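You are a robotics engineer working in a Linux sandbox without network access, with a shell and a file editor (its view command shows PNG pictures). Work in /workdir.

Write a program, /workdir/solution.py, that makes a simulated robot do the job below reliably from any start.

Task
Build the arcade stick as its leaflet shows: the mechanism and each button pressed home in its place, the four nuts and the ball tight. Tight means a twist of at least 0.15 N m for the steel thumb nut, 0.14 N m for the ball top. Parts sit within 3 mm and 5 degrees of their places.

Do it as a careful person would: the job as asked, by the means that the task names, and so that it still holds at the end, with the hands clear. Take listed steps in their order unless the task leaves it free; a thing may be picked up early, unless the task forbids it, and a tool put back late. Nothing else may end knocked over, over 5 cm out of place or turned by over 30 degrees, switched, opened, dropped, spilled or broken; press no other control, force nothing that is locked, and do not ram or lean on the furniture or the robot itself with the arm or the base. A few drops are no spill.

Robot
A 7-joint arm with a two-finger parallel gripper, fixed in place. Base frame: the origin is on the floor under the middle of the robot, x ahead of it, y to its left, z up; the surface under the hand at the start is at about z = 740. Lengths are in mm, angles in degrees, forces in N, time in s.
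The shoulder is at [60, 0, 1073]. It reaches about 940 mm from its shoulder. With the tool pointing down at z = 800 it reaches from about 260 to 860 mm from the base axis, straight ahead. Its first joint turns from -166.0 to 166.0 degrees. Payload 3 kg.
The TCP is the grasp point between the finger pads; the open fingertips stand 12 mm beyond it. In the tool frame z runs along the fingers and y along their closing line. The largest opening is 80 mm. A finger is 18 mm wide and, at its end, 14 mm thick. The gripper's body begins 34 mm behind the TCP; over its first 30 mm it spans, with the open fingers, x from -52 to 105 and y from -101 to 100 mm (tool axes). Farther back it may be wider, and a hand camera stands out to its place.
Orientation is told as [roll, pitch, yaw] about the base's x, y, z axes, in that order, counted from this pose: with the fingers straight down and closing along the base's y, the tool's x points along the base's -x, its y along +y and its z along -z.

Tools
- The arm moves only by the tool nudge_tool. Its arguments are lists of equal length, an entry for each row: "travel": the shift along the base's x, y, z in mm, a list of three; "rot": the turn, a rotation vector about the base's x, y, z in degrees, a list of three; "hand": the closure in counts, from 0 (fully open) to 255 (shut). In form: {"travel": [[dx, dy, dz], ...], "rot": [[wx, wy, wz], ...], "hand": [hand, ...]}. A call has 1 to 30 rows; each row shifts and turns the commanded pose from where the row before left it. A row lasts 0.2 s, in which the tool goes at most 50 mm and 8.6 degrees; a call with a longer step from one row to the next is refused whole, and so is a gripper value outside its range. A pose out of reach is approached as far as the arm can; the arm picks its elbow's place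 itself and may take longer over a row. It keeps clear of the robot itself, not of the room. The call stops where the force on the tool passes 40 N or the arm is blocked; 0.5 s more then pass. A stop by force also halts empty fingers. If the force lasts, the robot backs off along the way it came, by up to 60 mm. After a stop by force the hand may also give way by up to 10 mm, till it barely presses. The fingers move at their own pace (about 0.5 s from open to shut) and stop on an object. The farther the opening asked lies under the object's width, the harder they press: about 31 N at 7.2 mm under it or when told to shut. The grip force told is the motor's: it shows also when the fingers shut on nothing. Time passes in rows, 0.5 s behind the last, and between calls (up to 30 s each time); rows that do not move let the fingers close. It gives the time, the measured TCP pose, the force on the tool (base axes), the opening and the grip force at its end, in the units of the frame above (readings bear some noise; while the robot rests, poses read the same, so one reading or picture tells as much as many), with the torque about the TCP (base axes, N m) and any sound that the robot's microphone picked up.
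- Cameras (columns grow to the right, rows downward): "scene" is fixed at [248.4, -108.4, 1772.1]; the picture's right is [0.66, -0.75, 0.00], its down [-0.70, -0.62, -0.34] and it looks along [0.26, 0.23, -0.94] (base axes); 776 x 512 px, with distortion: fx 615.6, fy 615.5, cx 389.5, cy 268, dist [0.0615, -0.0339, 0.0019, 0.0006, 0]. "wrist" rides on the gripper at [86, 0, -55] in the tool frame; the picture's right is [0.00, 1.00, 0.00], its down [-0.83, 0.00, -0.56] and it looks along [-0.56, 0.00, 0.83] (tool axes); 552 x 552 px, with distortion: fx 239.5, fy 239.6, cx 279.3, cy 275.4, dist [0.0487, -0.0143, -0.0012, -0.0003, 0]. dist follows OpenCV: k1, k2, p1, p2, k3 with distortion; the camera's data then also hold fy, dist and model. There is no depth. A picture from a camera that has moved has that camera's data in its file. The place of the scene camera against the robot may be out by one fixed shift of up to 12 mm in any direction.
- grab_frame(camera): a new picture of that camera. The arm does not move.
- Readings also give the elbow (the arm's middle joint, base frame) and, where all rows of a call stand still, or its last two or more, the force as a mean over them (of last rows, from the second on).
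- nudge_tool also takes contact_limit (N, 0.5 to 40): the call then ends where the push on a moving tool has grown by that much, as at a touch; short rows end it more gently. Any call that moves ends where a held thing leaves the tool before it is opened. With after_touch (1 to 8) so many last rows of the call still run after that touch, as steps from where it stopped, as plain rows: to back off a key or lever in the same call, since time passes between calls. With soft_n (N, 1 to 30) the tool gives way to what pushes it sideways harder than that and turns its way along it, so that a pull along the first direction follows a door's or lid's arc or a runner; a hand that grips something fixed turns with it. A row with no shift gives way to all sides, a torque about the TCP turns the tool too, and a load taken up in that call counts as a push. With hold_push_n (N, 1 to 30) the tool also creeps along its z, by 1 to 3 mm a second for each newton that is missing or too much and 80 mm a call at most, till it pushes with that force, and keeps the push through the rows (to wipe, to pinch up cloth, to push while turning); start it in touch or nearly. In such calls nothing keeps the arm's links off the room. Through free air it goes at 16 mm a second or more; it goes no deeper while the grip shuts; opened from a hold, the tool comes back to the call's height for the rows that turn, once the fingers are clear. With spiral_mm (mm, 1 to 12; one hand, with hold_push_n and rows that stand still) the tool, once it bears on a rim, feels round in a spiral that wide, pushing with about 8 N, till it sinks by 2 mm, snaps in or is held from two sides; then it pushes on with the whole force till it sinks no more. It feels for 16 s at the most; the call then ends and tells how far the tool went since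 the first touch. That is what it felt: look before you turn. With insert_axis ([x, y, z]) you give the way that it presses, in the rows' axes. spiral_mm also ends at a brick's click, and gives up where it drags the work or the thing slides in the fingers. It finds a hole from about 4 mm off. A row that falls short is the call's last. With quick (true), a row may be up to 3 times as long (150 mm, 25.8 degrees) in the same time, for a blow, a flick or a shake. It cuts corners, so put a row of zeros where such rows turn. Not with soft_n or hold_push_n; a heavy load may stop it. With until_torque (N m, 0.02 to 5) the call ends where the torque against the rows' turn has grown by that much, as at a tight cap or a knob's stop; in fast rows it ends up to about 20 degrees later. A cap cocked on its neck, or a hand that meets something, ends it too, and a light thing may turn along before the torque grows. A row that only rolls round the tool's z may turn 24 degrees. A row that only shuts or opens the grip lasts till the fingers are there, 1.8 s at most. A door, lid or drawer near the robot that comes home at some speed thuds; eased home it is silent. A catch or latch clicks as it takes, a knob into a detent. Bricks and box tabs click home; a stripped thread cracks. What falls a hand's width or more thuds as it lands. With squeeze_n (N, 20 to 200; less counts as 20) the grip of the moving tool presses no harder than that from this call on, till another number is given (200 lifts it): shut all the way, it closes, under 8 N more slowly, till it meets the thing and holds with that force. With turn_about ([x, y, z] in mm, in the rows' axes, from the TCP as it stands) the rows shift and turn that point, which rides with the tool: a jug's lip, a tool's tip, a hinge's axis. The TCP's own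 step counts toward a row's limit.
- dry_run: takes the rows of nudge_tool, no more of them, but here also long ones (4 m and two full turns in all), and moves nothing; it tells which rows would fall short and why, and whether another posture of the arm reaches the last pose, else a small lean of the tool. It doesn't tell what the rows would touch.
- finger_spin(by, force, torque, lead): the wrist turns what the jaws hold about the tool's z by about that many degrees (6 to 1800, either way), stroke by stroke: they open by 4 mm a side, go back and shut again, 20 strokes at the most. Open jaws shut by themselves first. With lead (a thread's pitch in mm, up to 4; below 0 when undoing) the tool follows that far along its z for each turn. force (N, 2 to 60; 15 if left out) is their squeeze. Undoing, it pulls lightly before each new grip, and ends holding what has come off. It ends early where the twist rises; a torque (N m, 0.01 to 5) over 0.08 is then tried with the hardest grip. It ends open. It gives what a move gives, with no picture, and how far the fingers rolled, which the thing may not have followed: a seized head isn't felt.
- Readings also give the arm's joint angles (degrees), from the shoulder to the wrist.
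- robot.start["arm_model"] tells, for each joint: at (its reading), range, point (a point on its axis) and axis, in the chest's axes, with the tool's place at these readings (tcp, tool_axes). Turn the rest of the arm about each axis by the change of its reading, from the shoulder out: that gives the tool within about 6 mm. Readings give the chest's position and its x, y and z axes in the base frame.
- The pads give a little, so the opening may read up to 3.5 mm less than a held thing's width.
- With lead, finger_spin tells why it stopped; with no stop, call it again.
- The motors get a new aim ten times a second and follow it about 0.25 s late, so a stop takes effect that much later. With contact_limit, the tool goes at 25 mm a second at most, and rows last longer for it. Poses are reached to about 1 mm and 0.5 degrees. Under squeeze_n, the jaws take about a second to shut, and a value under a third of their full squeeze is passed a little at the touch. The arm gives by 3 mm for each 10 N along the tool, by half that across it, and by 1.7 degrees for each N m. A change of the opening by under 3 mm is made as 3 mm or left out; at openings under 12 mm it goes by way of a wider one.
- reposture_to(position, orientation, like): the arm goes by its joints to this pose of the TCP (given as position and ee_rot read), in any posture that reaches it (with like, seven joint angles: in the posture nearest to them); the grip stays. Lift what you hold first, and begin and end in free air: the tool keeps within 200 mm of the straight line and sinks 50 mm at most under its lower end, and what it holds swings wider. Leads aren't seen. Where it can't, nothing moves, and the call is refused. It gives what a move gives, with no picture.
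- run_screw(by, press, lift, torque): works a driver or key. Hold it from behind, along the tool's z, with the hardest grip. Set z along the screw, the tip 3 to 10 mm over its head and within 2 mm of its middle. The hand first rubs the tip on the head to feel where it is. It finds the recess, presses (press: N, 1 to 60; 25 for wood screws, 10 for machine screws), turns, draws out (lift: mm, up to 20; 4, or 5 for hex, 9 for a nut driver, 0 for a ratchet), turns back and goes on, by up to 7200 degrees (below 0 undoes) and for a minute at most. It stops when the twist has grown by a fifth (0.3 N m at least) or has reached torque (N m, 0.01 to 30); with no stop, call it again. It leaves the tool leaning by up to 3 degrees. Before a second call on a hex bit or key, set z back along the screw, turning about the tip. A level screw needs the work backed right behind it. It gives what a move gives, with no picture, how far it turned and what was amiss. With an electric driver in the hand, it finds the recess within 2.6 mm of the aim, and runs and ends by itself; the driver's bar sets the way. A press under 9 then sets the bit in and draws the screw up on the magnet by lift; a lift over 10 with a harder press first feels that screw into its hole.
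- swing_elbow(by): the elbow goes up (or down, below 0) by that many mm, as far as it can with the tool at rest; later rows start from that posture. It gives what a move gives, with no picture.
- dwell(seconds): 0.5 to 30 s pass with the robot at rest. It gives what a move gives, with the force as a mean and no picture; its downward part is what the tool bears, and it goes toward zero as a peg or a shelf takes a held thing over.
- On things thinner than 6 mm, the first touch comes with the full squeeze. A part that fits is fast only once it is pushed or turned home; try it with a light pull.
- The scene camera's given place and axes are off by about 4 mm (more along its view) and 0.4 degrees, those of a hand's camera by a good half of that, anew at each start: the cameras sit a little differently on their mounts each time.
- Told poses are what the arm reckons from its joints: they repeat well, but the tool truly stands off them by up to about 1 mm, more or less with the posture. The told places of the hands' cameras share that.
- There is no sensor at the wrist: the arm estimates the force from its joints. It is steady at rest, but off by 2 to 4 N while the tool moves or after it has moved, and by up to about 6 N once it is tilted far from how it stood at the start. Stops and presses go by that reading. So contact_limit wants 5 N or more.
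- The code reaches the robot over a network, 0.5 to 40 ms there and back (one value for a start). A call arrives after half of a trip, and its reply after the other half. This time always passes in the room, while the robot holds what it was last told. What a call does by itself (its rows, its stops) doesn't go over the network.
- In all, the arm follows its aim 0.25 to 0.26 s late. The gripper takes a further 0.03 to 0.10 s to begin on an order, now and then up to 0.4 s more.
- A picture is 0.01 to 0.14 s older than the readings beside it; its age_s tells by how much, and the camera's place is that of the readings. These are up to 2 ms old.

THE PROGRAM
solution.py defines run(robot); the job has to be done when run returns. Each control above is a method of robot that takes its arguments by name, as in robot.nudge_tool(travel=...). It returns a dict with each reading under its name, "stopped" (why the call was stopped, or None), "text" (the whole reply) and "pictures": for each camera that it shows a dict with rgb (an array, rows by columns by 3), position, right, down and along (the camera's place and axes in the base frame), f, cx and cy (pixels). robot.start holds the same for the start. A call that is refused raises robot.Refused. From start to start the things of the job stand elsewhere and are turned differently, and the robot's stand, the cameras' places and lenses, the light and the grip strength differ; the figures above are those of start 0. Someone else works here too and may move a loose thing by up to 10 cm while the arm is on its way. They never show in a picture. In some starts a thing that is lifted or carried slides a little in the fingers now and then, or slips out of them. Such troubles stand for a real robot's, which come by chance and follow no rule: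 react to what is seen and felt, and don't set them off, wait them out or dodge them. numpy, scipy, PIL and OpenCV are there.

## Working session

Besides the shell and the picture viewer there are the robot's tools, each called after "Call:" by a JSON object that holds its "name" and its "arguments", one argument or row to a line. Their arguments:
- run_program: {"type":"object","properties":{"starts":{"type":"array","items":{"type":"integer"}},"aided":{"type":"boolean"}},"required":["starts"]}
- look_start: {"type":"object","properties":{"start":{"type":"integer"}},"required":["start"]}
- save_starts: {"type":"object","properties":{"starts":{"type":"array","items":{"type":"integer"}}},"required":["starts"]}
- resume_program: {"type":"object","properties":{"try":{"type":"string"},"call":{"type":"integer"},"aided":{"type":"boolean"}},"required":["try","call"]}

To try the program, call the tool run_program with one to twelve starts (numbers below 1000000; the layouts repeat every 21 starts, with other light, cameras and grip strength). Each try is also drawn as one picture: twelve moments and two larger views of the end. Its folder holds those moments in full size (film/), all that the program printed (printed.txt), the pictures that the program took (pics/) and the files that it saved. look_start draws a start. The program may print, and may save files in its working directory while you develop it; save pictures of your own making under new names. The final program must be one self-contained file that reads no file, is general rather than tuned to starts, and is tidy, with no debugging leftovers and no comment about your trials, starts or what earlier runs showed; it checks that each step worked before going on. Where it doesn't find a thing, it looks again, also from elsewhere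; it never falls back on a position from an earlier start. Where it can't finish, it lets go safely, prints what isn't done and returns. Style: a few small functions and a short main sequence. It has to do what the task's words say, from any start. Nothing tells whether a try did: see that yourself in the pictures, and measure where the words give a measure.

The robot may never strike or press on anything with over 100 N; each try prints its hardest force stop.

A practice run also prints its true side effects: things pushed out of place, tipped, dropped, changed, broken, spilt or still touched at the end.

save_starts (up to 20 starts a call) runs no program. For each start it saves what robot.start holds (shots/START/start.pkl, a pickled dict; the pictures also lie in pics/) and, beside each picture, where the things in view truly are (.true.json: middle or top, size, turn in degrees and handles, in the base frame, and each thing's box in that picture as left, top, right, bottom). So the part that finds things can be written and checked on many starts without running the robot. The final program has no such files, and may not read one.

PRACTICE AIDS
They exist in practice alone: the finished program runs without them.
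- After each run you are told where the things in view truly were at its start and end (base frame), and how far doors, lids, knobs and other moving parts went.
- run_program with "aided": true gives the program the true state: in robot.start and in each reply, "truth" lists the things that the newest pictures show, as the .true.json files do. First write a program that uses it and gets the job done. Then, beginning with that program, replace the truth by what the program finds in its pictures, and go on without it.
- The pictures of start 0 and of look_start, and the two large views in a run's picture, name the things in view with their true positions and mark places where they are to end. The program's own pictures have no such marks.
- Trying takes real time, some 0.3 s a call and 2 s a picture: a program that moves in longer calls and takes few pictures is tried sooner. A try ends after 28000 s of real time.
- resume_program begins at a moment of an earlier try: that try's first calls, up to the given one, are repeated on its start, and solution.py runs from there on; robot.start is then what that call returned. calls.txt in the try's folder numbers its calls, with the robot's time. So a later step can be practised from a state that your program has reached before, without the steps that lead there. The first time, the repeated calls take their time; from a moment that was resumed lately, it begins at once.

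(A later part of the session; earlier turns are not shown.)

View /workdir/runs/048_start69/film.png

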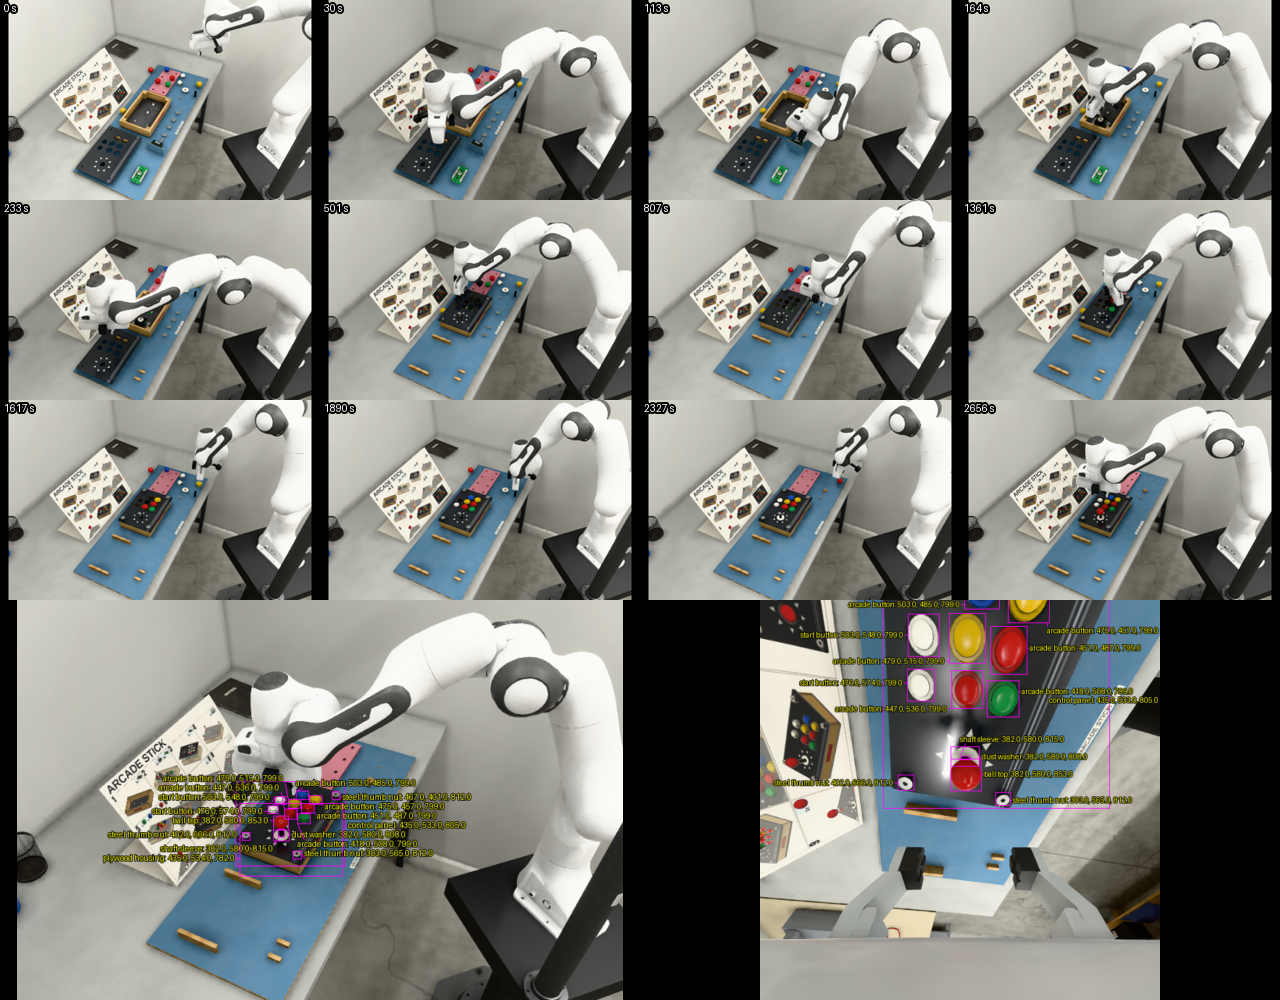

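```bash
cd /workdir; ls runs | grep -E '^03[2-9]|^04[01]'; for d in runs/03[2-6]_*; do echo "== $d"; cut -c1-170 $d/log.txt 2>/dev/null | head -45; done; for d in runs/048_start*; do echo $d $(grep -m1 -o 'finger_force[^,]*' $d/calls.txt) $(grep -h 'spin' $d/log.txt | head -2 | cut -c1-150); done
```

```text
032_start1
033_start1
034_start1
035_start1
036_start1
037_start23
038_start23
039_start23
040_start1
041_start0
041_start11
041_start19
041_start3
041_start6
== runs/032_start1
== runs/033_start1
== runs/034_start1
== runs/035_start1
== runs/036_start1
runs/048_start63 spin [116.5 70.7 82.7] fingers rolled: 1070.0 | strokes: 7 0.0 spin [116.6 71.2 84.2] fingers rolled: 963.0 | strokes: 8 | stopped: the twist at the wrist rose to the torque asked for 0.0
runs/048_start66 spin [116.3 70.5 80.9] fingers rolled: 1230.0 | strokes: 8 0.1 spin [116.3 69.9 82.7] fingers rolled: 801.0 | strokes: 8 | stopped: the twist at the wrist rose to the torque asked for 0.1
runs/048_start67 spin [115.8 71.3 82.4] fingers rolled: 1240.0 | strokes: 8 0.0 spin [116. 70.9 82.5] fingers rolled: 790.0 | strokes: 8 | stopped: the twist at the wrist rose to the torque asked for 0.0
runs/048_start68 spin [116.8 70.6 81.2] fingers rolled: 1070.0 | strokes: 7 0.2 spin [116.2 70.2 82.3] fingers rolled: 1021.0 | strokes: 9 | stopped: the twist at the wrist rose to the torque asked for 0.0
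runs/048_start69 spin [116.6 71.3 81.6] fingers rolled: 1060.0 | strokes: 7 0.2 spin [116.2 71.4 84.8] fingers rolled: 954.0 | strokes: 9 | stopped: the twist at the wrist rose to the torque asked for 0.0
runs/048_start71 spin [116.2 70.4 82.1] fingers rolled: 1240.0 | strokes: 8 0.0 spin [116.3 69.9 82.4] fingers rolled: 812.0 | strokes: 7 | stopped: the twist at the wrist rose to the torque asked for 0.2
runs/048_start74 spin [116. 70.6 80.5] fingers rolled: 1240.0 | strokes: 8 0.1 spin [116.5 69.9 83. ] fingers rolled: 815.0 | strokes: 7 | stopped: the twist at the wrist rose to the torque asked for 0.0
runs/048_start78 spin [116.9 70.5 82.5] fingers rolled: 1080.0 | strokes: 7 0.0 spin [116.7 70.4 82.7] fingers rolled: 955.0 | strokes: 9 | stopped: the twist at the wrist rose to the torque asked for 0.0
runs/048_start79 spin [116.1 71.4 81.2] fingers rolled: 1080.0 | strokes: 7 0.2 spin [116.1 71. 83.2] fingers rolled: 966.0 | strokes: 8 | stopped: the twist at the wrist rose to the torque asked for 0.0
runs/048_start81 spin [117.6 70.2 80.9] fingers rolled: 1240.0 | strokes: 8 0.1 spin [117.6 69.9 83.2] fingers rolled: 802.0 | strokes: 7 | stopped: the twist at the wrist rose to the torque asked for 0.1
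runs/048_start82 spin [116.4 70.4 82. ] fingers rolled: 1070.0 | strokes: 7 0.0 spin [116.5 70.4 83.4] fingers rolled: 1080.0 | strokes: 7 0.0
runs/048_start83 spin [116.1 70.9 83.3] fingers rolled: 1050.0 | strokes: 7 0.1 spin [116.2 71.1 83.3] fingers rolled: 994.0 | strokes: 8 | stopped: the twist at the wrist rose to the torque asked for 0.2
```

```bash
cd /workdir; for d in runs/03[2-6]_*; do echo "== $d $(ls $d | tr '\n' ' ')"; cut -c1-190 $d/printed.txt | head -60; done; sed -n 1,3p runs/048_start63/calls.txt; cat dev/rec.py
```

```text
== runs/032_start1 calls.txt film film.png pics printed.txt solution.py 
[([196.0, 601.0, 812.0], 174.0)]
free
    [-0.01, -0.11, 0.0, -0.07, -0.06, 0.03, 0.06, 0.02, -0.08, -0.07] mean -0.031 w 31.3 0.1 [-0.1, -0.4, 0.7]
free back
    [0.02, 0.03, -0.04, -0.13, -0.08, -0.05, -0.23, -0.08, -0.01, 0.01] mean -0.064 w 31.3 0.0 [-0.3, 0.2, -0.7]
grip 82 20 [-115.7  -71.4   81.6    0.2    0.2  200.1]
    [0.01, -0.11, 0.02, 0.08, 0.14, -0.18, -0.11, -0.1, -0.08, -0.01] mean -0.039 w 19.1 18.2 [-0.9, -0.6, 0.1]
  open 140.17400000000004 -0.05 [([196.0, 601.0, 812.0], 172.0)]
grip 82 200 [-115.6  -71.2   82.1   -0.1    0.   199.9]
    [-0.03, -0.03, 0.05, 0.01, 0.07, -0.05, 0.11, 0.15, 0.18, 0.04] mean 0.059 w 18.7 31.0 [0.0, 1.0, -1.2]
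  open 139.974 -0.09 [([197.0, 601.0, 812.0], 166.0)]
grip 80.5 200 [-115.4  -71.1   81.    -0.1   -0.1  200.2]
    [-0.03, -0.04, 0.04, 0.1, 0.15, 0.03, -0.07, 0.06, 0.09, -0.06] mean 0.033 w 18.7 31.0 [0.2, 0.2, 1.5]
  open 139.87399999999997 -0.13 [([197.0, 601.0, 812.0], 164.0)]
grip 79.7 200 [-116.2  -71.8   80.6   -0.2   -0.1  199.9]
    [0.04, 0.09, -0.06, 0.1, 0.04, 0.06, -0.03, -0.09, 0.05, -0.13] mean 0.003 w 18.9 30.6 [-0.6, 0.0, 0.3]
  open 140.274 -0.17 [([196.0, 601.0, 812.0], 162.0)]
grip 84 200 [-115.9  -71.6   84.     0.    -0.1  200. ]
    [0.14, 0.19, 0.11, 0.12, 0.43, 0.19, 0.1, -0.04, 0.03, 0.12] mean 0.139 w 18.5 30.7 [-0.9, -0.3, 1.5]
  open 139.97400000000002 0.0 [([196.0, 601.0, 812.0], 161.0)]
0.15 fingers rolled: 60.0 | strokes: 2 [-115.5  -71.4   83.3    0.1   -0.4  140.4] [([196.0, 601.0, 812.0], 161.0)]
0.2 fingers rolled: 60.0 | strokes: 1 [-116.   -71.4   82.8    0.1    0.   140.4] [([196.0, 601.0, 812.0], 161.0)]
0.3 fingers rolled: 60.0 | strokes: 1 [-115.8  -71.5   82.8    0.     0.   140.1] [([196.0, 601.0, 812.0], 161.0)]
0.5 fingers rolled: 60.0 | strokes: 1 [-116.   -71.2   82.7    0.1   -0.1  140.2] [([196.0, 601.0, 812.0], 160.0)]
t: 693.5
position: [197.1, 601.1, 822.7]
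ee_rot: [0.1, -0.1, 94.9]
contact_force: [0.3, -1.3, 0.7]
mean force: [0.29, -1.27, 0.68]
moment: [0.01, -0.17, -0.22]
width: 31.1
finger_force: 0.1
joint angles: [54.3, 35.2, 23.3, 111.5, -21.7, 37.5, -3.6]
elbow: [176.0, 216.9, 1286.9]
chest position: [0.2, 0.2, 1073.0]
chest axes: [[1.0, 0.0, 0.0], [0.0, 1.0, 0.0], [0.0, 0.0, 1.0]]
fingers rolled: 60.0
strokes: 1
== runs/033_start1 calls.txt film film.png pics printed.txt solution.py 
[174.0]
1 2 0.15 went 1 of 60 -0.01 -0.1 -0.01 [175.0] stopped in row 2: the torque grew by the amount asked; the commanded pose is now the measured one
1 2 0.22 went 15 of 60 -0.02 0.0 0.06 [174.0] True
1 2 0.3 went 47 of 60 -0.04 -0.09 -0.02 [168.0] True
1 2 0.45 went 60 of 60 0.09 0.02 -0.02 [166.0] False
1 8 0.15 went 1 of 120 -0.18 -0.03 -0.11 [166.0] stopped in row 2: the torque grew by the amount asked; the commanded pose is now the measured one
1 8 0.22 went 3 of 120 -0.06 -0.09 -0.11 [166.0] True
1 8 0.3 went 97 of 120 -0.06 -0.15 -0.13 [165.0] True
1 8 0.45 went 120 of 120 -0.13 0.0 -0.02 [164.0] False
1 24 0.15 went 2 of 120 0.1 0.07 -0.01 [-179.0] stopped in row 2: the torque grew by the amount asked; the commanded pose is now the measured one
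1 24 0.22 went 75 of 120 -0.03 0.07 0.0 [174.0] True
1 24 0.3 went 120 of 120 0.01 -0.01 -0.01 [163.0] False
1 24 0.45 went 120 of 120 -0.05 0.22 0.14 [162.0] False
0 2 0.15 went 6 of 60 -0.03 0.17 0.18  stopped in row 4: the torque grew by the amount asked; the commanded pose is now the measured one
0 2 0.22 went 52 of 60 -0.16 -0.11 -0.11  True
0 2 0.3 went 60 of 60 -0.03 0.06 0.05  False
0 2 0.45 went 60 of 60 -0.02 0.03 0.03  False
0 8 0.15 went 120 of 120 0.12 -0.12 -0.04  
0 8 0.22 went 120 of 120 -0.03 -0.09 -0.09  False
0 8 0.3 went 44 of 120 -0.22 -0.05 -0.05  True
0 8 0.45 went 120 of 120 0.03 0.11 0.11  False
0 24 0.15 went 13 of 120 -0.11 0.03 -0.06  stopped in row 2: the torque grew by the amount asked; the commanded pose is now the measured one
0 24 0.22 went 120 of 120 -0.12 -0.02 0.0  False
0 24 0.3 went 120 of 120 -0.06 0.13 0.08  False
0 24 0.45 went 121 of 120 0.15 0.03 0.03  False
== runs/034_start1 calls.txt film film.png pics printed.txt solution.py 
[-0.05, (0.09, np.float64(184.3)), (0.0, np.float64(184.2)), (0.01, np.float64(184.2)), (-0.02, np.float64(184.2)), (-0.04, np.float64(184.2))] [170.0]
[0.01, (-0.08, np.float64(184.2)), (-0.17, np.float64(184.1)), (-0.2, np.float64(184.0)), (-0.17, np.float64(183.9)), (-0.2, np.float64(183.9))] [169.0]
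[0.04, (0.05, np.float64(184.5)), (-0.02, np.float64(184.4)), (-0.02, np.float64(184.3)), (-0.04, np.float64(184.3)), (-0.01, np.float64(184.3))] [168.0]
[-0.01, (-0.04, np.float64(183.7)), (-0.12, np.float64(183.6)), (-0.16, np.float64(183.6)), (-0.14, np.float64(183.7)), (-0.13, np.float64(183.7))] [168.0]
0 80.5 [184.0] [(-0.04, 18.7, [167.0]), (0.12, 18.7, [166.0])]
0 82 [167.0] [(0.06, 18.7, [166.0]), (0.04, 18.7, [165.0])]
0 84 [166.0] [(0.06, 18.5, [165.0]), (0.1, 18.5, [164.0])]
0 86 [166.0] [(0.09, 18.5, [165.0]), (0.11, 18.7, [164.0])]
0 88 [165.0] [(0.07, 18.3, [165.0]), (0.06, 18.7, [164.0])]
3 82 [165.0] [(0.09, 18.9, [164.0]), (0.14, 18.9, [163.0])]
5.5 82 [164.0] [(-0.05, 18.1, [163.0]), (0.11, 18.9, [162.0])]
-5.5 82 [163.0] [(0.02, 18.9, [162.0]), (0.01, 0.0, [160.0])]
5.5 85 [161.0] [(0.09, 18.7, [161.0]), (0.04, 18.7, [161.0])]
8 82 [162.0] [(-0.01, 18.9, [161.0]), (0.04, 18.9, [161.0])]
0 82 [161.0] [(0.13, 18.9, [161.0]), (0.07, 18.9, [160.0])]
== runs/035_start1 calls.txt film film.png pics printed.txt solution.py 
0 200 30.9 18.9 [(87.5, 3.3), (87.5, 5.7), (87.5, 8.2), (87.5, 10.2), (87.5, 12.4), (87.5, 14.6), (87.5, 16.6), (86.9, 17.3), (86.2, 17.9), (84.1, 17.3), (84.0, 18.3), (84.0, 18.7), (84.0, 2
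83.29999999999995 [0.3, -0.4, 0.5]
0 20 16.9 19.1 [(86.4, 3.2), (86.4, 5.2), (86.4, 8.4), (86.4, 10.2), (86.3, 9.9), (85.1, 10.1), (84.7, 10.2), (84.0, 12.5), (84.0, 13.1), (83.9, 15.3), (83.9, 17.5), (83.9, 19.7), (83.8, 21.
83.20000000000005 [0.9, -1.5, 0.3]
5.5 200 30.6 18.9 [(87.2, 5.1), (87.2, 7.1), (87.2, 9.3), (87.2, 11.4), (87.2, 13.6), (87.2, 15.8), (87.2, 17.9), (86.7, 18.9), (85.2, 18.7), (84.8, 18.7), (83.9, 20.3), (83.8, 21.6), (83.8,
83.60000000000002 [0.2, 0.3, 0.7]
0 200 31.2 18.9 [(86.5, 3.6), (86.5, 5.8), (86.5, 7.6), (86.4, 11.0), (86.4, 12.6), (86.4, 12.4), (86.4, 14.6), (86.4, 16.8), (85.8, 18.0), (84.2, 17.5), (84.1, 18.1), (84.1, 20.3), (84.0, 2
83.79999999999995 [-0.5, -0.1, 0.7]
== runs/036_start1 calls.txt film film.png pics printed.txt solution.py 
18.7 0 z 85.3 0.7 85.4 [-0.9, -0.3, 1.3] w 18.9 M 0.02 0.02 0.01 0.04 [(173.0, [196.0, 601.0])] 85.3 None
17.7 0 z 85.0 0.1 84.8 [-0.6, 1.3, 0.1] w 18.9 M 0.05 0.06 0.06 0.08 [(173.0, [196.0, 601.0])] 84.8 None
18.5 25 z 83.9 24.7 80.1 [0.7, -0.2, 1.4] w 19.1 M 0.07 0.04 0.06 -0.05 [(172.0, [196.0, 601.0])] 79.2 stopped in row 10: the force on the tool passed its limit at 40 N (the readings are fro
18.1 25 z 83.9 24.9 83.9 [-3.3, -8.0, 24.5] w 18.9 M -0.04 -0.04 -0.05 -0.09 [(171.0, [196.0, 601.0])] 83.8 None
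18.3 25 z 83.7 24.0 79.0 [-0.2, -7.2, 25.9] w 19.3 M 0.18 0.22 0.15 -0.06 [(170.0, [197.0, 601.0])] 79.1 None
31.3 0 z 85.4 2.6 85.2 [0.6, 0.6, 1.1] w 18.7 M 0.01 -0.09 -0.06 -0.02 [(168.0, [196.0, 601.0])] 85.2 None
30.9 25 z 83.8 23.5 83.9 [-2.9, -7.2, 24.6] w 18.7 M -0.04 -0.06 -0.14 -0.07 [(164.0, [197.0, 601.0])] 83.7 None
31.2 25 z 83.8 23.9 83.9 [-4.3, -6.0, 23.5] w 18.9 M 0.13 0.05 0.0 -0.06 [(163.0, [197.0, 601.0])] 83.8 None
30.7 25 z 83.8 24.0 83.9 [-4.2, -8.2, 24.7] w 18.9 M 0.06 0.0 -0.04 0.02 [(163.0, [197.0, 601.0])] 83.8 None
30.8 25 z 84.2 24.7 83.9 [-3.0, -7.1, 23.8] w 18.9 M 0.16 0.11 0.11 0.01 [(162.0, [197.0, 602.0])] 83.8 None
1 0.8 s nudge_tool
2 0.8 s grab_frame
3 0.9 s grab_frame


import pickle
class Recorder:
    """dev only: keeps every wrist picture with the state in which it was taken"""
    def __init__(self, robot):
        self._robot, self.start, self.Refused, self.tag, self.n, self.bench, self.truth = robot, robot.start, robot.Refused, '', 0, None, None
    def __getattr__(self, name):
        call = getattr(self._robot, name)
        def run(**k):
            r = call(**k); self.n += 1
            if r.get('truth'): self.truth = r['truth']
            if self.bench and 'position' in r:
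                a = self.bench.arm; opts = {n: v for n, v in k.items() if n not in ('travel', 'rot', 'hand', 'like', 'position', 'orientation')}
                with open('calls.log', 'a') as f: print(self.n, r['t'], name[:5], len(k.get('travel', [])), opts or '', (np.array(r['position']) - a.origin) @ a.frame, r['ee_rot'], 'w', r['width'], 'F', np.array(r['contact_force']) @ a.frame, 'M', r['moment'], (r['stopped'] or '')[:90], *re.findall(r'heard:.*', r['text']), file=f)
            if 'heard:' in r.get('text', ''): log('   ~', name, re.findall(r'heard:.*', r['text']))
            if name == 'grab_frame' and k['camera'] == 'wrist' and self.bench:
                a = self.bench.arm; pic = dict(r['pictures']['wrist'])
                pic['rgb'] = cv2.imencode('.png', pic['rgb'])[1]
                pic.update(tag=self.tag, call=self.n, pose=a.pose, width=a.width, origin=a.origin, angle=a.angle, truth=r.get('truth'), mount=self.bench.mount)
                B = self.bench; pic['held'] = B.held and (B.held.part.name, B.held.place.point, B.held.place.axes); pic['loose'] = [(t.part.name, t.place.point, t.place.axes) for t in B.loose]
                with open('shots.pkl', 'ab') as f: pickle.dump(pic, f)
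            return r
        return run
```

```bash
cd /workdir; awk '/^step 4/,/^step 7/' runs/048_start68/log.txt | grep -v wring | cut -c1-210
```

```text
step 4 thumb nut call 273 t 620.5 wall 10:24:50 cpu 115
  follow 0.92 [-0.9 -0.2  1.3] 0.0
  examine thumb nut 1.02 1.02 2 [ -82.8 -145.    12.3] T1.2 az-99 yaw-0.0 [1.4 0.8 1.9]
  take thumb nut [ -82.8 -145.3   10.7] T0.0 az-99 yaw-0.0 (array([ -82.8, -145.3,   25.7,   -0. ,   -0. ,   90. ]), 32, -105)
   poised 0.96 1
   held 0.58  0.94 [-1.   0.7 -1.5] [ 0.3 -0.2 -0. ] w 19.4 
   lowered 4.2 [ 0.2 -0.2] [2.0, 0.6, 0.9] True
   spin [-115.7   70.3   81.2] fingers rolled: 1060.0 | strokes: 7 0.2
   spin [-115.7   69.9   80.9] fingers rolled: 1036.0 | strokes: 8 0.0
   spin [-115.8   70.8   85. ] fingers rolled: 247.0 | strokes: 5 | stopped: the twist at the wrist rose to the torque asked for 0.1
  at seat 0.98 [0.  0.2 0.6] 0.8 -0.0
step 5 thumb nut call 401 t 974.0 wall 10:30:05 cpu 119
  follow 0.85 [0.1 0.6 0.6] 0.0
  examine thumb nut 1.02 1.02 2 [  28.8 -145.3   12.6] T0.9 az-126 yaw-0.0 [ 0.7 -0.4  1.6]
  take thumb nut [  28.7 -145.5   10.7] T0.0 az-126 yaw-0.0 (array([  28.7, -145.5,   25.7,   -0. ,   -0. ,   90. ]), 32, -105)
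   poised 0.01 1
  TROUBLE the thumb nut is no longer there [  28.6 -145.5   45.6   -0.1   -0.1   90. ]  32.1
  follow 0.86 [ 0.4 -0.   0.1] 0.0
  examine thumb nut 1.01 1.01 2 [ -27.5 -145.3   12.7] T0.6 az-130 yaw-0.0 [0.2 0.2 1.1]
  take thumb nut [ -27.6 -145.4   10.7] T0.0 az-130 yaw0.0 (array([ -27.6, -145.4,   25.7,   -0. ,   -0. ,   90. ]), 32, -105)
   poised 0.9 1
   held 0.84  0.95 [-0.3  0.4 -1.8] [ 0.8 -0.7  0.1] w 19.4 
   lowered 5.2 [0.2 0.1] [1.1, 0.0, -0.4] True
   spin [115.6 -70.7  83. ] fingers rolled: 1080.0 | strokes: 7 0.1
   spin [116.9 -72.2  82.2] fingers rolled: 1080.0 | strokes: 7 0.2
  at seat 0.98 [-0.1  0.2  1.1] 0.6 -0.0
step 6 thumb nut call 492 t 1245.0 wall 10:33:52 cpu 124
  follow 0.9 [-0.1  0.   0.5] 0.0
  examine thumb nut 0.11 0.11 2 [  39.5 -152.6   20.7] T90.0 az80 yaw-99.9 [11.9 -1.1  3.8]
stock 12 missing []
  examine thumb nut 0.79 0.79 2 [128.2 163.4   4.6] T74.0 az88 yaw38.4 [15.4  5.4 -3.3]
stock 12 missing []
stock2 12 missing []
  examine thumb nut 0.73 0.73 2 [ 63.2 162.    9.4] T89.4 az95 yaw115.4 [ 4.4  4.5 -0.9]
stock 12 missing []
stock2 12 missing []
  examine thumb nut 0.76 0.76 2 [  32.3 -193.2   20.5] T88.5 az-97 yaw-95.3 [ 5.7 -7.8  5.9]
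  take thumb nut [  32.2 -193.1   20.7] T90.0 az-97 yaw-6.5 (array([  31.8, -196.5,   29.9,   -8. ,   -8. ,   83.5]), 32, 44)
   poised 0.34 1
  TROUBLE the fingers missed the thumb nut [  32.4 -196.6   30.3   -7.6   -8.1   83.5]  0.0
  follow 0.87 [-0.  -0.3 -0.1] 0.0
  examine thumb nut 0.81 0.81 2 [  21.6 -185.3   22.4] T89.8 az-82 yaw-153.7 [-9.   7.8  1.7]
stock 12 missing []
  examine yellow button 0.91 0.91 2 [-62.1 123.   12.2] T1.4 az44 yaw-0.0 [-0.1  0.   0.9]
  take yellow button [-61.8 123.3  13. ] T0.0 az44 yaw-0.1 (array([-61.8, 123.3,  47. ,   0. ,   0. ,  90. ]), 45, -105)
   poised 0.0 0
   set down 0 [-179.5 -119.7   45.1    0.    -0.    30. ]
   held 0.80  0.9 [-1.6  0.4  2.2] [0.1 8.6 0.1] w 31.4 
   touch 1.8
  examine thumb nut 0.68 0.71 2 [ -2.  179.7  11.7] T82.5 az-103 yaw-97.2 [32.6  5.7  2.1]
stock 12 missing []
  examine thumb nut 0.8 0.8 2 [115.2 161.4   8.8] T88.1 az84 yaw77.9 [13.5  3.3 -1.5]
  take thumb nut [115.3 161.4  10. ] T90.0 az85 yaw-4.8 None
  TROUBLE there is no way to take the thumb nut upright [100.4 114.1 134.   -0.1   0.  192.8]  41.2
stock 12 missing []
  follow 0.9 [0.1 0.3 0.3] 0.0
  examine thumb nut 0.85 0.86 2 [108.5 162.8   7.6] T72.0 az88 yaw126.2 [ 1.   4.3 -0.6]
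  take thumb nut [108.5 162.8   8.4] T72.0 az88 yaw126.2 None
  TROUBLE there is no way to take the thumb nut upright [105.2 114.5 119.    0.    0.1  -2.6]  47.3
  follow 0.9 [-0.6 -0.4  0.1] 0.0
  examine thumb nut 0.89 0.89 2 [119.9 162.9   8.1] T72.7 az89 yaw127.8 [11.3  0.1 -0.3]
  take thumb nut [119.9 162.9   8.4] T72.7 az89 yaw127.8 None
  TROUBLE there is no way to take the thumb nut upright [106.3 119.4 133.4   0.   -0.1  -2.5]  53.4
stock 11 missing ['thumb nut']
stock2 12 missing []
  follow 0.89 [0.1 0.4 0.3] 0.0
  examine thumb nut 0.99 0.99 2 [  -9.  -179.    12.4] T0.8 az-178 yaw-0.0 [ 0.  -0.  -0.1]
  take thumb nut [  -9.1 -179.    10.7] T0.0 az2 yaw-0.0 (array([  -9.1, -179. ,   25.7,    0. ,   -0. ,  120. ]), 32, -106)
   poised 0.96 1
   held 0.75  0.95 [ 0.2  0.2 -2.2] [-0.1  0.5  0.1] w 19.2 
   lowered 4.9 [ 0.3 -0.3] [2.1, 0.4, 1.1] True
   spin [-115.6  -71.1   83.2] fingers rolled: 1100.0 | strokes: 7 0.1
   spin [-114.9  -72.    82.9] fingers rolled: 981.0 | strokes: 9 | stopped: the twist at the wrist rose to the torque asked for 0.0
  at seat 0.99 [-0.2 -0.1  1. ] 0.7 -0.0
step 7 green button call 892 t 2316.1 wall 10:49:08 cpu 391
```

```bash
cd /workdir; awk '/^step 17/,0' runs/048_start81/log.txt | cut -c1-200; for s in 66 71; do echo == $s; grep -B4 -A8 'TROUBLE' runs/048_start$s/log.txt | cut -c1-200; done; grep -B3 -A2 '40 N' runs/048_start69/calls.log | cut -c1-220
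```

```text
step 17 ball top call 862 t 1863.2 wall 10:41:06 cpu 90
  follow 0.85 [0.5 0.5 0.1] 0.0
  examine ball top 0.97 0.97 2 [ 415.7 -163.8   11.5] T0.0 az-93 yaw0.1 [1.4 3.7 1.3]
   ball votes 0.0 1.8
  take ball top [ 412.9 -176.4   19.5] T56.0 az77 yaw-5.5 (array([ 415.7, -163.8,   28.2,    0. ,   -4. , -102.7]), 47, -4)
   poised 0.88 1
   set down 0 [ 380.2 -160.2   26.4    0.    51.9  315. ]
   held 0.96  0.96 [ 1.1 -0.4  0.8] [ 0.  -0.1  0.6] w 33.5 
   touch 2.8
  examine ball top 0.92 0.92 2 [ 375.8 -160.7   13.1] T0.1 az156 yaw0.2 [-4.3 -1.1 -0.5]
   ball votes 7.2 3.3
  take ball top [ 366.7 -151.4   19.1] T55.0 az-48 yaw14.7 (array([ 375.2, -160.9,   27.9,    0. ,   -4. ,  132.1]), 47, -5)
   poised 0.94 1
   set down 0 [ 380.  -160.    26.2    0.    51.2  315. ]
   held 0.92  0.96 [ 0.6 -0.5 -2.3] [ 0.  -0.6  0.2] w 33.1 
   touch 0.1
  examine ball top 0.95 0.95 2 [ 380.  -161.8   12. ] T0.1 az132 yaw0.1 [-0.6 -1.6  1.2]
   ball votes -0.2 1.8
  take ball top [ 368.7 -156.    19.4] T55.6 az-28 yaw15.2 (array([ 380. , -162. ,   28.2,    0. ,   -4. ,  152.2]), 47, -5)
   poised 0.87 1
   set down 0 [ 380.3 -160.3   26.3    0.    51.7  315. ]
   held 0.94  0.96 [ 0.7 -0.7  1. ] [-0.  -0.1 -0.4] w 33.1 
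   touch 3.4
  examine ball top 0.89 0.89 2 [ 378.5 -159.1   13.5] T0.6 az26 yaw162.2 [-1.5  1.3 -0.6]
   ball votes 5.8 3.3
  take ball top [ 368.4 -149.9   20.8] T62.4 az-42 yaw20.7 (array([ 378.6, -159.1,   27.9,    0. ,   -8. ,  138. ]), 47, -6)
   poised 0.95 1
   set down 0 [ 380.  -160.    26.     0.    54.1  315. ]
   held 0.95  0.96 [ 0.6 -0.3 -0.9] [-0.  -0.3 -0.5] w 32.9 
   touch 0.7
  examine ball top 0.98 0.98 2 [ 378.3 -159.4   11.9] T0.2 az38 yaw176.6 [-2.3  0.7 -0.3]
   ball votes -0.0 1.8
  take ball top [ 377.  -172.    19.7] T57.4 az85 yaw-2.3 (array([ 378.2, -159. ,   28.1,    0. ,   -4. ,  -95.1]), 47, -4)
   poised 0.78 1
   set down 0 [ 380.3 -160.3   27.     0.    53.1  315. ]
   held 0.95  0.96 [ 0.7 -0.8  0.6] [-0.  11.   0.6] w 33.1 
   touch 3.1
  examine ball top 0.92 0.92 2 [ 379.2 -157.5   13.4] T0.2 az41 yaw49.7 [-1.5  2.1 -0.5]
   ball votes 1.9 3.8
  take ball top [ 370.5 -149.6   17.7] T48.1 az-42 yaw11.4 (array([ 379.1, -157.3,   28.1,    0. ,    4. ,  137.8]), 47, -6)
   poised 0.93 1
   set down 0 [ 380.2 -160.2   26.3    0.    52.3  315. ]
   held 0.90  0.96 [ 0.3 -0.7 -2.8] [ 0.  -0.1 -0.8] w 33.7 
   touch 0.6
  examine ball top 0.97 0.97 2 [ 381.9 -162.7   11.8] T0.4 az86 yaw176.8 [ 1.6 -2.3  0.6]
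   ball votes -0.7 2.1
  take ball top [ 379.5 -175.1   19.5] T56.0 az77 yaw-5.5 (array([ 382.3, -162.5,   28.2,    0. ,   -4. , -102.7]), 47, -4)
   poised 0.77 1
   set down 0 [ 380.1 -160.1   26.2    0.    52.   315. ]
   held 0.96  0.96 [ 1.2 -0.4  0.1] [ 0.  -0.5  0.4] w 33.5 
   touch 2.6
  examine ball top 0.92 0.92 2 [ 375.4 -160.7   12.9] T0.1 az128 yaw-0.0 [-4.1 -0.9 -0.6]
   ball votes 4.7 3.0
  take ball top [ 367.2 -151.1   19.1] T55.0 az-48 yaw14.7 (array([ 375.7, -160.5,   27.9,    0. ,   -4. ,  132.1]), 47, -5)
   poised 0.93 1
   set down 0 [ 380.1 -160.1   26.6    0.    50.9  315. ]
   held 0.96  0.96 [ 0.6 -0.2 -1.3] [ 0.  -0.3  0.4] w 33.1 
   touch 1.2
  TROUBLE there is no way to take the ball top upright [ 380.5 -160.7   67.1    0.    51.   -45.1]  43.0
  follow 0.88 [-0.1 -0.4  0.2] 0.0
  examine ball top 0.96 0.96 2 [ 379.6 -160.6   12.1] T0.1 az14 yaw-177.3 [-0.4 -0.2  0.2]
   ball votes 0.3 1.9
  take ball top [ 366.3 -166.3   22.9] T70.7 az24 yaw-29.4 (array([ 379.7, -160.3,   28. ,    0. ,  -16. , -155.9]), 47, -3)
   poised 0.8 1
   set down 0 [ 379.9 -159.9   26.5    0.    54.8  315. ]
   held 0.94  0.96 [ 1.4 -0.8  0.2] [0.  0.  0.5] w 33.5 
   touch 2.0
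  examine ball top 0.93 0.93 2 [ 379.4 -160.4   13.2] T0.1 az-154 yaw-0.1 [-0.3 -0.7 -0. ]
   ball votes 24.1 3.6
  take ball top [ 369.  -149.1   24.9] T78.5 az-47 yaw32.3 (array([ 379.3, -160.3,   27.9,    0. ,  -24. ,  132.7]), 47, -3)
   poised 0.95 1
   set down 0 [ 379.7 -159.7   26.3    0.    54.5  315. ]
   held 0.94  0.96 [ 0.2 -0.7 -1.9] [-0.  -0.1 -0.3] w 33.7 
   touch 0.7
  examine ball top 0.98 0.98 2 [ 380.3 -159.6   11.6] T0.1 az-127 yaw-177.7 [-0.1  0.1  0.2]
   ball votes 0.0 1.6
  take ball top [ 380.7 -159.8   10.7] T0.0 az0 yaw0.0 (array([ 380.7, -159.8,   29.2,    0. ,    0. ,  120. ]), 47, -106)
   poised 0.94 1
   held 0.93  0.94 [-1.1  0.2 -0.9] [-0.  -0.2  0.3] w 32.6 
   dabbed 4.1 [0.2 0.3] [-0.6, -1.7, -0.5] False
   spin [-69.8  -3.4 115.1] fingers rolled: 1060.0 | strokes: 7 0.1
   ~ finger_spin ['heard: pop']
   spin [-70.5  -4.8 117. ] heard: pop | fingers rolled: 111.0 | strokes: 2 | stopped: it has come off its thread and is still held 19.0
   ~ nudge_tool ['heard: snap']
   spin [-70.4  -3.9 117.1] fingers rolled: 254.0 | strokes: 4 | stopped: the twist at the wrist rose to the torque asked for 0.0
   wring 0.32 -0.13 = 0.45 [-70.2  -3.9 114.5]
  at seat 0.96 [-0.3 -0.1  1.7] 0.1 -0.1
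DONE 1362 2718.8 snap
== 66
  follow 0.87 [-0.   0.9 -0.7] 0.0
  examine thumb nut 1.03 1.03 2 [  83.1 -110.5   11.3] T0.4 az-127 yaw0.0 [ 0.2 -0.5 -0.4]
  take thumb nut [  83.1 -110.5   10.7] T0.0 az-127 yaw0.0 (array([  83.1, -110.5,   27.3,   -0. ,  -24. ,   90. ]), 32, 0)
   poised 0.56 1
  TROUBLE the fingers missed the thumb nut [  83.7 -110.6   26.7    0.1  -24.1   89.8]  0.0
  follow 0.87 [-0.1 -0.1 -0.8] 0.0
  examine thumb nut 0.33 0.33 2 [ 81.9 -88.5  21.5] T90.3 az-84 yaw104.2 [-0.5 15.9  4.6]
stock 12 missing []
  examine thumb nut 1.02 1.02 2 [  35.1 -136.7   11.3] T0.5 az-121 yaw-0.0 [-0.4 -0.2 -0.6]
  take thumb nut [  35.  -136.8   10.7] T0.0 az-121 yaw0.0 (array([  35. , -136.8,   25.7,   -0. ,   -0. ,   90. ]), 32, -105)
   poised 0.94 1
   held 0.96  0.96 [ 0.1  0.  -0.7] [ 0.1  0.2 -0. ] w 19.0 
   lowered 5.6 [ 0.3 -0. ] [-0.2, -0.2, 0.3] True
== 71
  follow 0.85 [-0.1 -0.4 -0.2] 0.0
  examine thumb nut 1.03 1.03 2 [ 104.4 -112.8   11.7] T1.0 az-105 yaw-0.0 [ 0.3 -0.1  0.4]
  take thumb nut [ 104.3 -113.    10.7] T0.0 az-106 yaw-0.0 (array([ 104.3, -113. ,   27.3,   -0. ,  -24. ,   90. ]), 32, -2)
   poised 0.54 1
  TROUBLE the fingers missed the thumb nut [ 104.2 -113.3   27.2   -0.4  -24.    89.7]  1.0
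  follow 0.87 [-0.2 -0.  -0.2] 0.0
  examine thumb nut 0.25 0.51 2 [ 93.1 -77.2  18.6] T94.1 az-91 yaw127.9 [-11.4  29.6   1.4]
stock 12 missing []
  examine thumb nut 1.02 1.02 2 [  25.6 -158.5   11.9] T0.9 az-134 yaw-0.0 [0.1 0.4 0.7]
  take thumb nut [  25.5 -158.7   10.7] T0.0 az46 yaw0.0 (array([  25.5, -158.7,   25.7,    0. ,    0. ,   90. ]), 32, -105)
   poised 0.97 1
   held 0.96  0.96 [-0.2  0.1 -0.7] [ 0.  -0.4  0. ] w 19.1 
   lowered 5.5 [-0.  -0.5] [0.4, -0.1, -0.5] True
85 165.3 nudge 1 {'squeeze_n': 200} [-70.1  -4.1 126.6] [0.1, 0.0, 45.3] w 0.0 F [2.6 2.5 2. ] M [0.05, 0.2, -0.28] 
86 166.1 nudge 1  [-70.3  -4.  124.3] [0.1, 0.0, 45.3] w 0.0 F [2.9 2.6 1.9] M [0.06, 0.56, -0.11] 
87 168.2 nudge 7 {'contact_limit': 6} [-69.8  -3.9 116.5] [0.1, 0.0, 45.3] w 0.0 F [1.7 0.7 2.1] M [0.15, 0.19, -0.13] stopped in row 7: the force on the tool changed by as much as was asked; the commanded pos
88 169.7 nudge 8 {'hold_push_n': 22, 'soft_n': 2} [-70.2  -3.3 115.5] [-0.2, -0.5, 45.1] w 0.0 F [ 1.8 -1.6  4.3] M [0.18, 0.04, -0.06] stopped in row 5: the force on the tool passed its limit at 40 N (the readings are f
89 171.1 nudge 4  [-70.1  -3.7 138.7] [-0.2, -0.5, 45.2] w 0.0 F [ 0.4 -1.1 -1.1] M [0.13, -0.25, -0.28] 
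90 172.2 nudge 2  [-69.4  -4.2 173.2] [0.2, -0.1, 45.2] w 0.0 F [ 1.4 -0.7 -0.1] M [0.3, -0.04, -0.27] 
```

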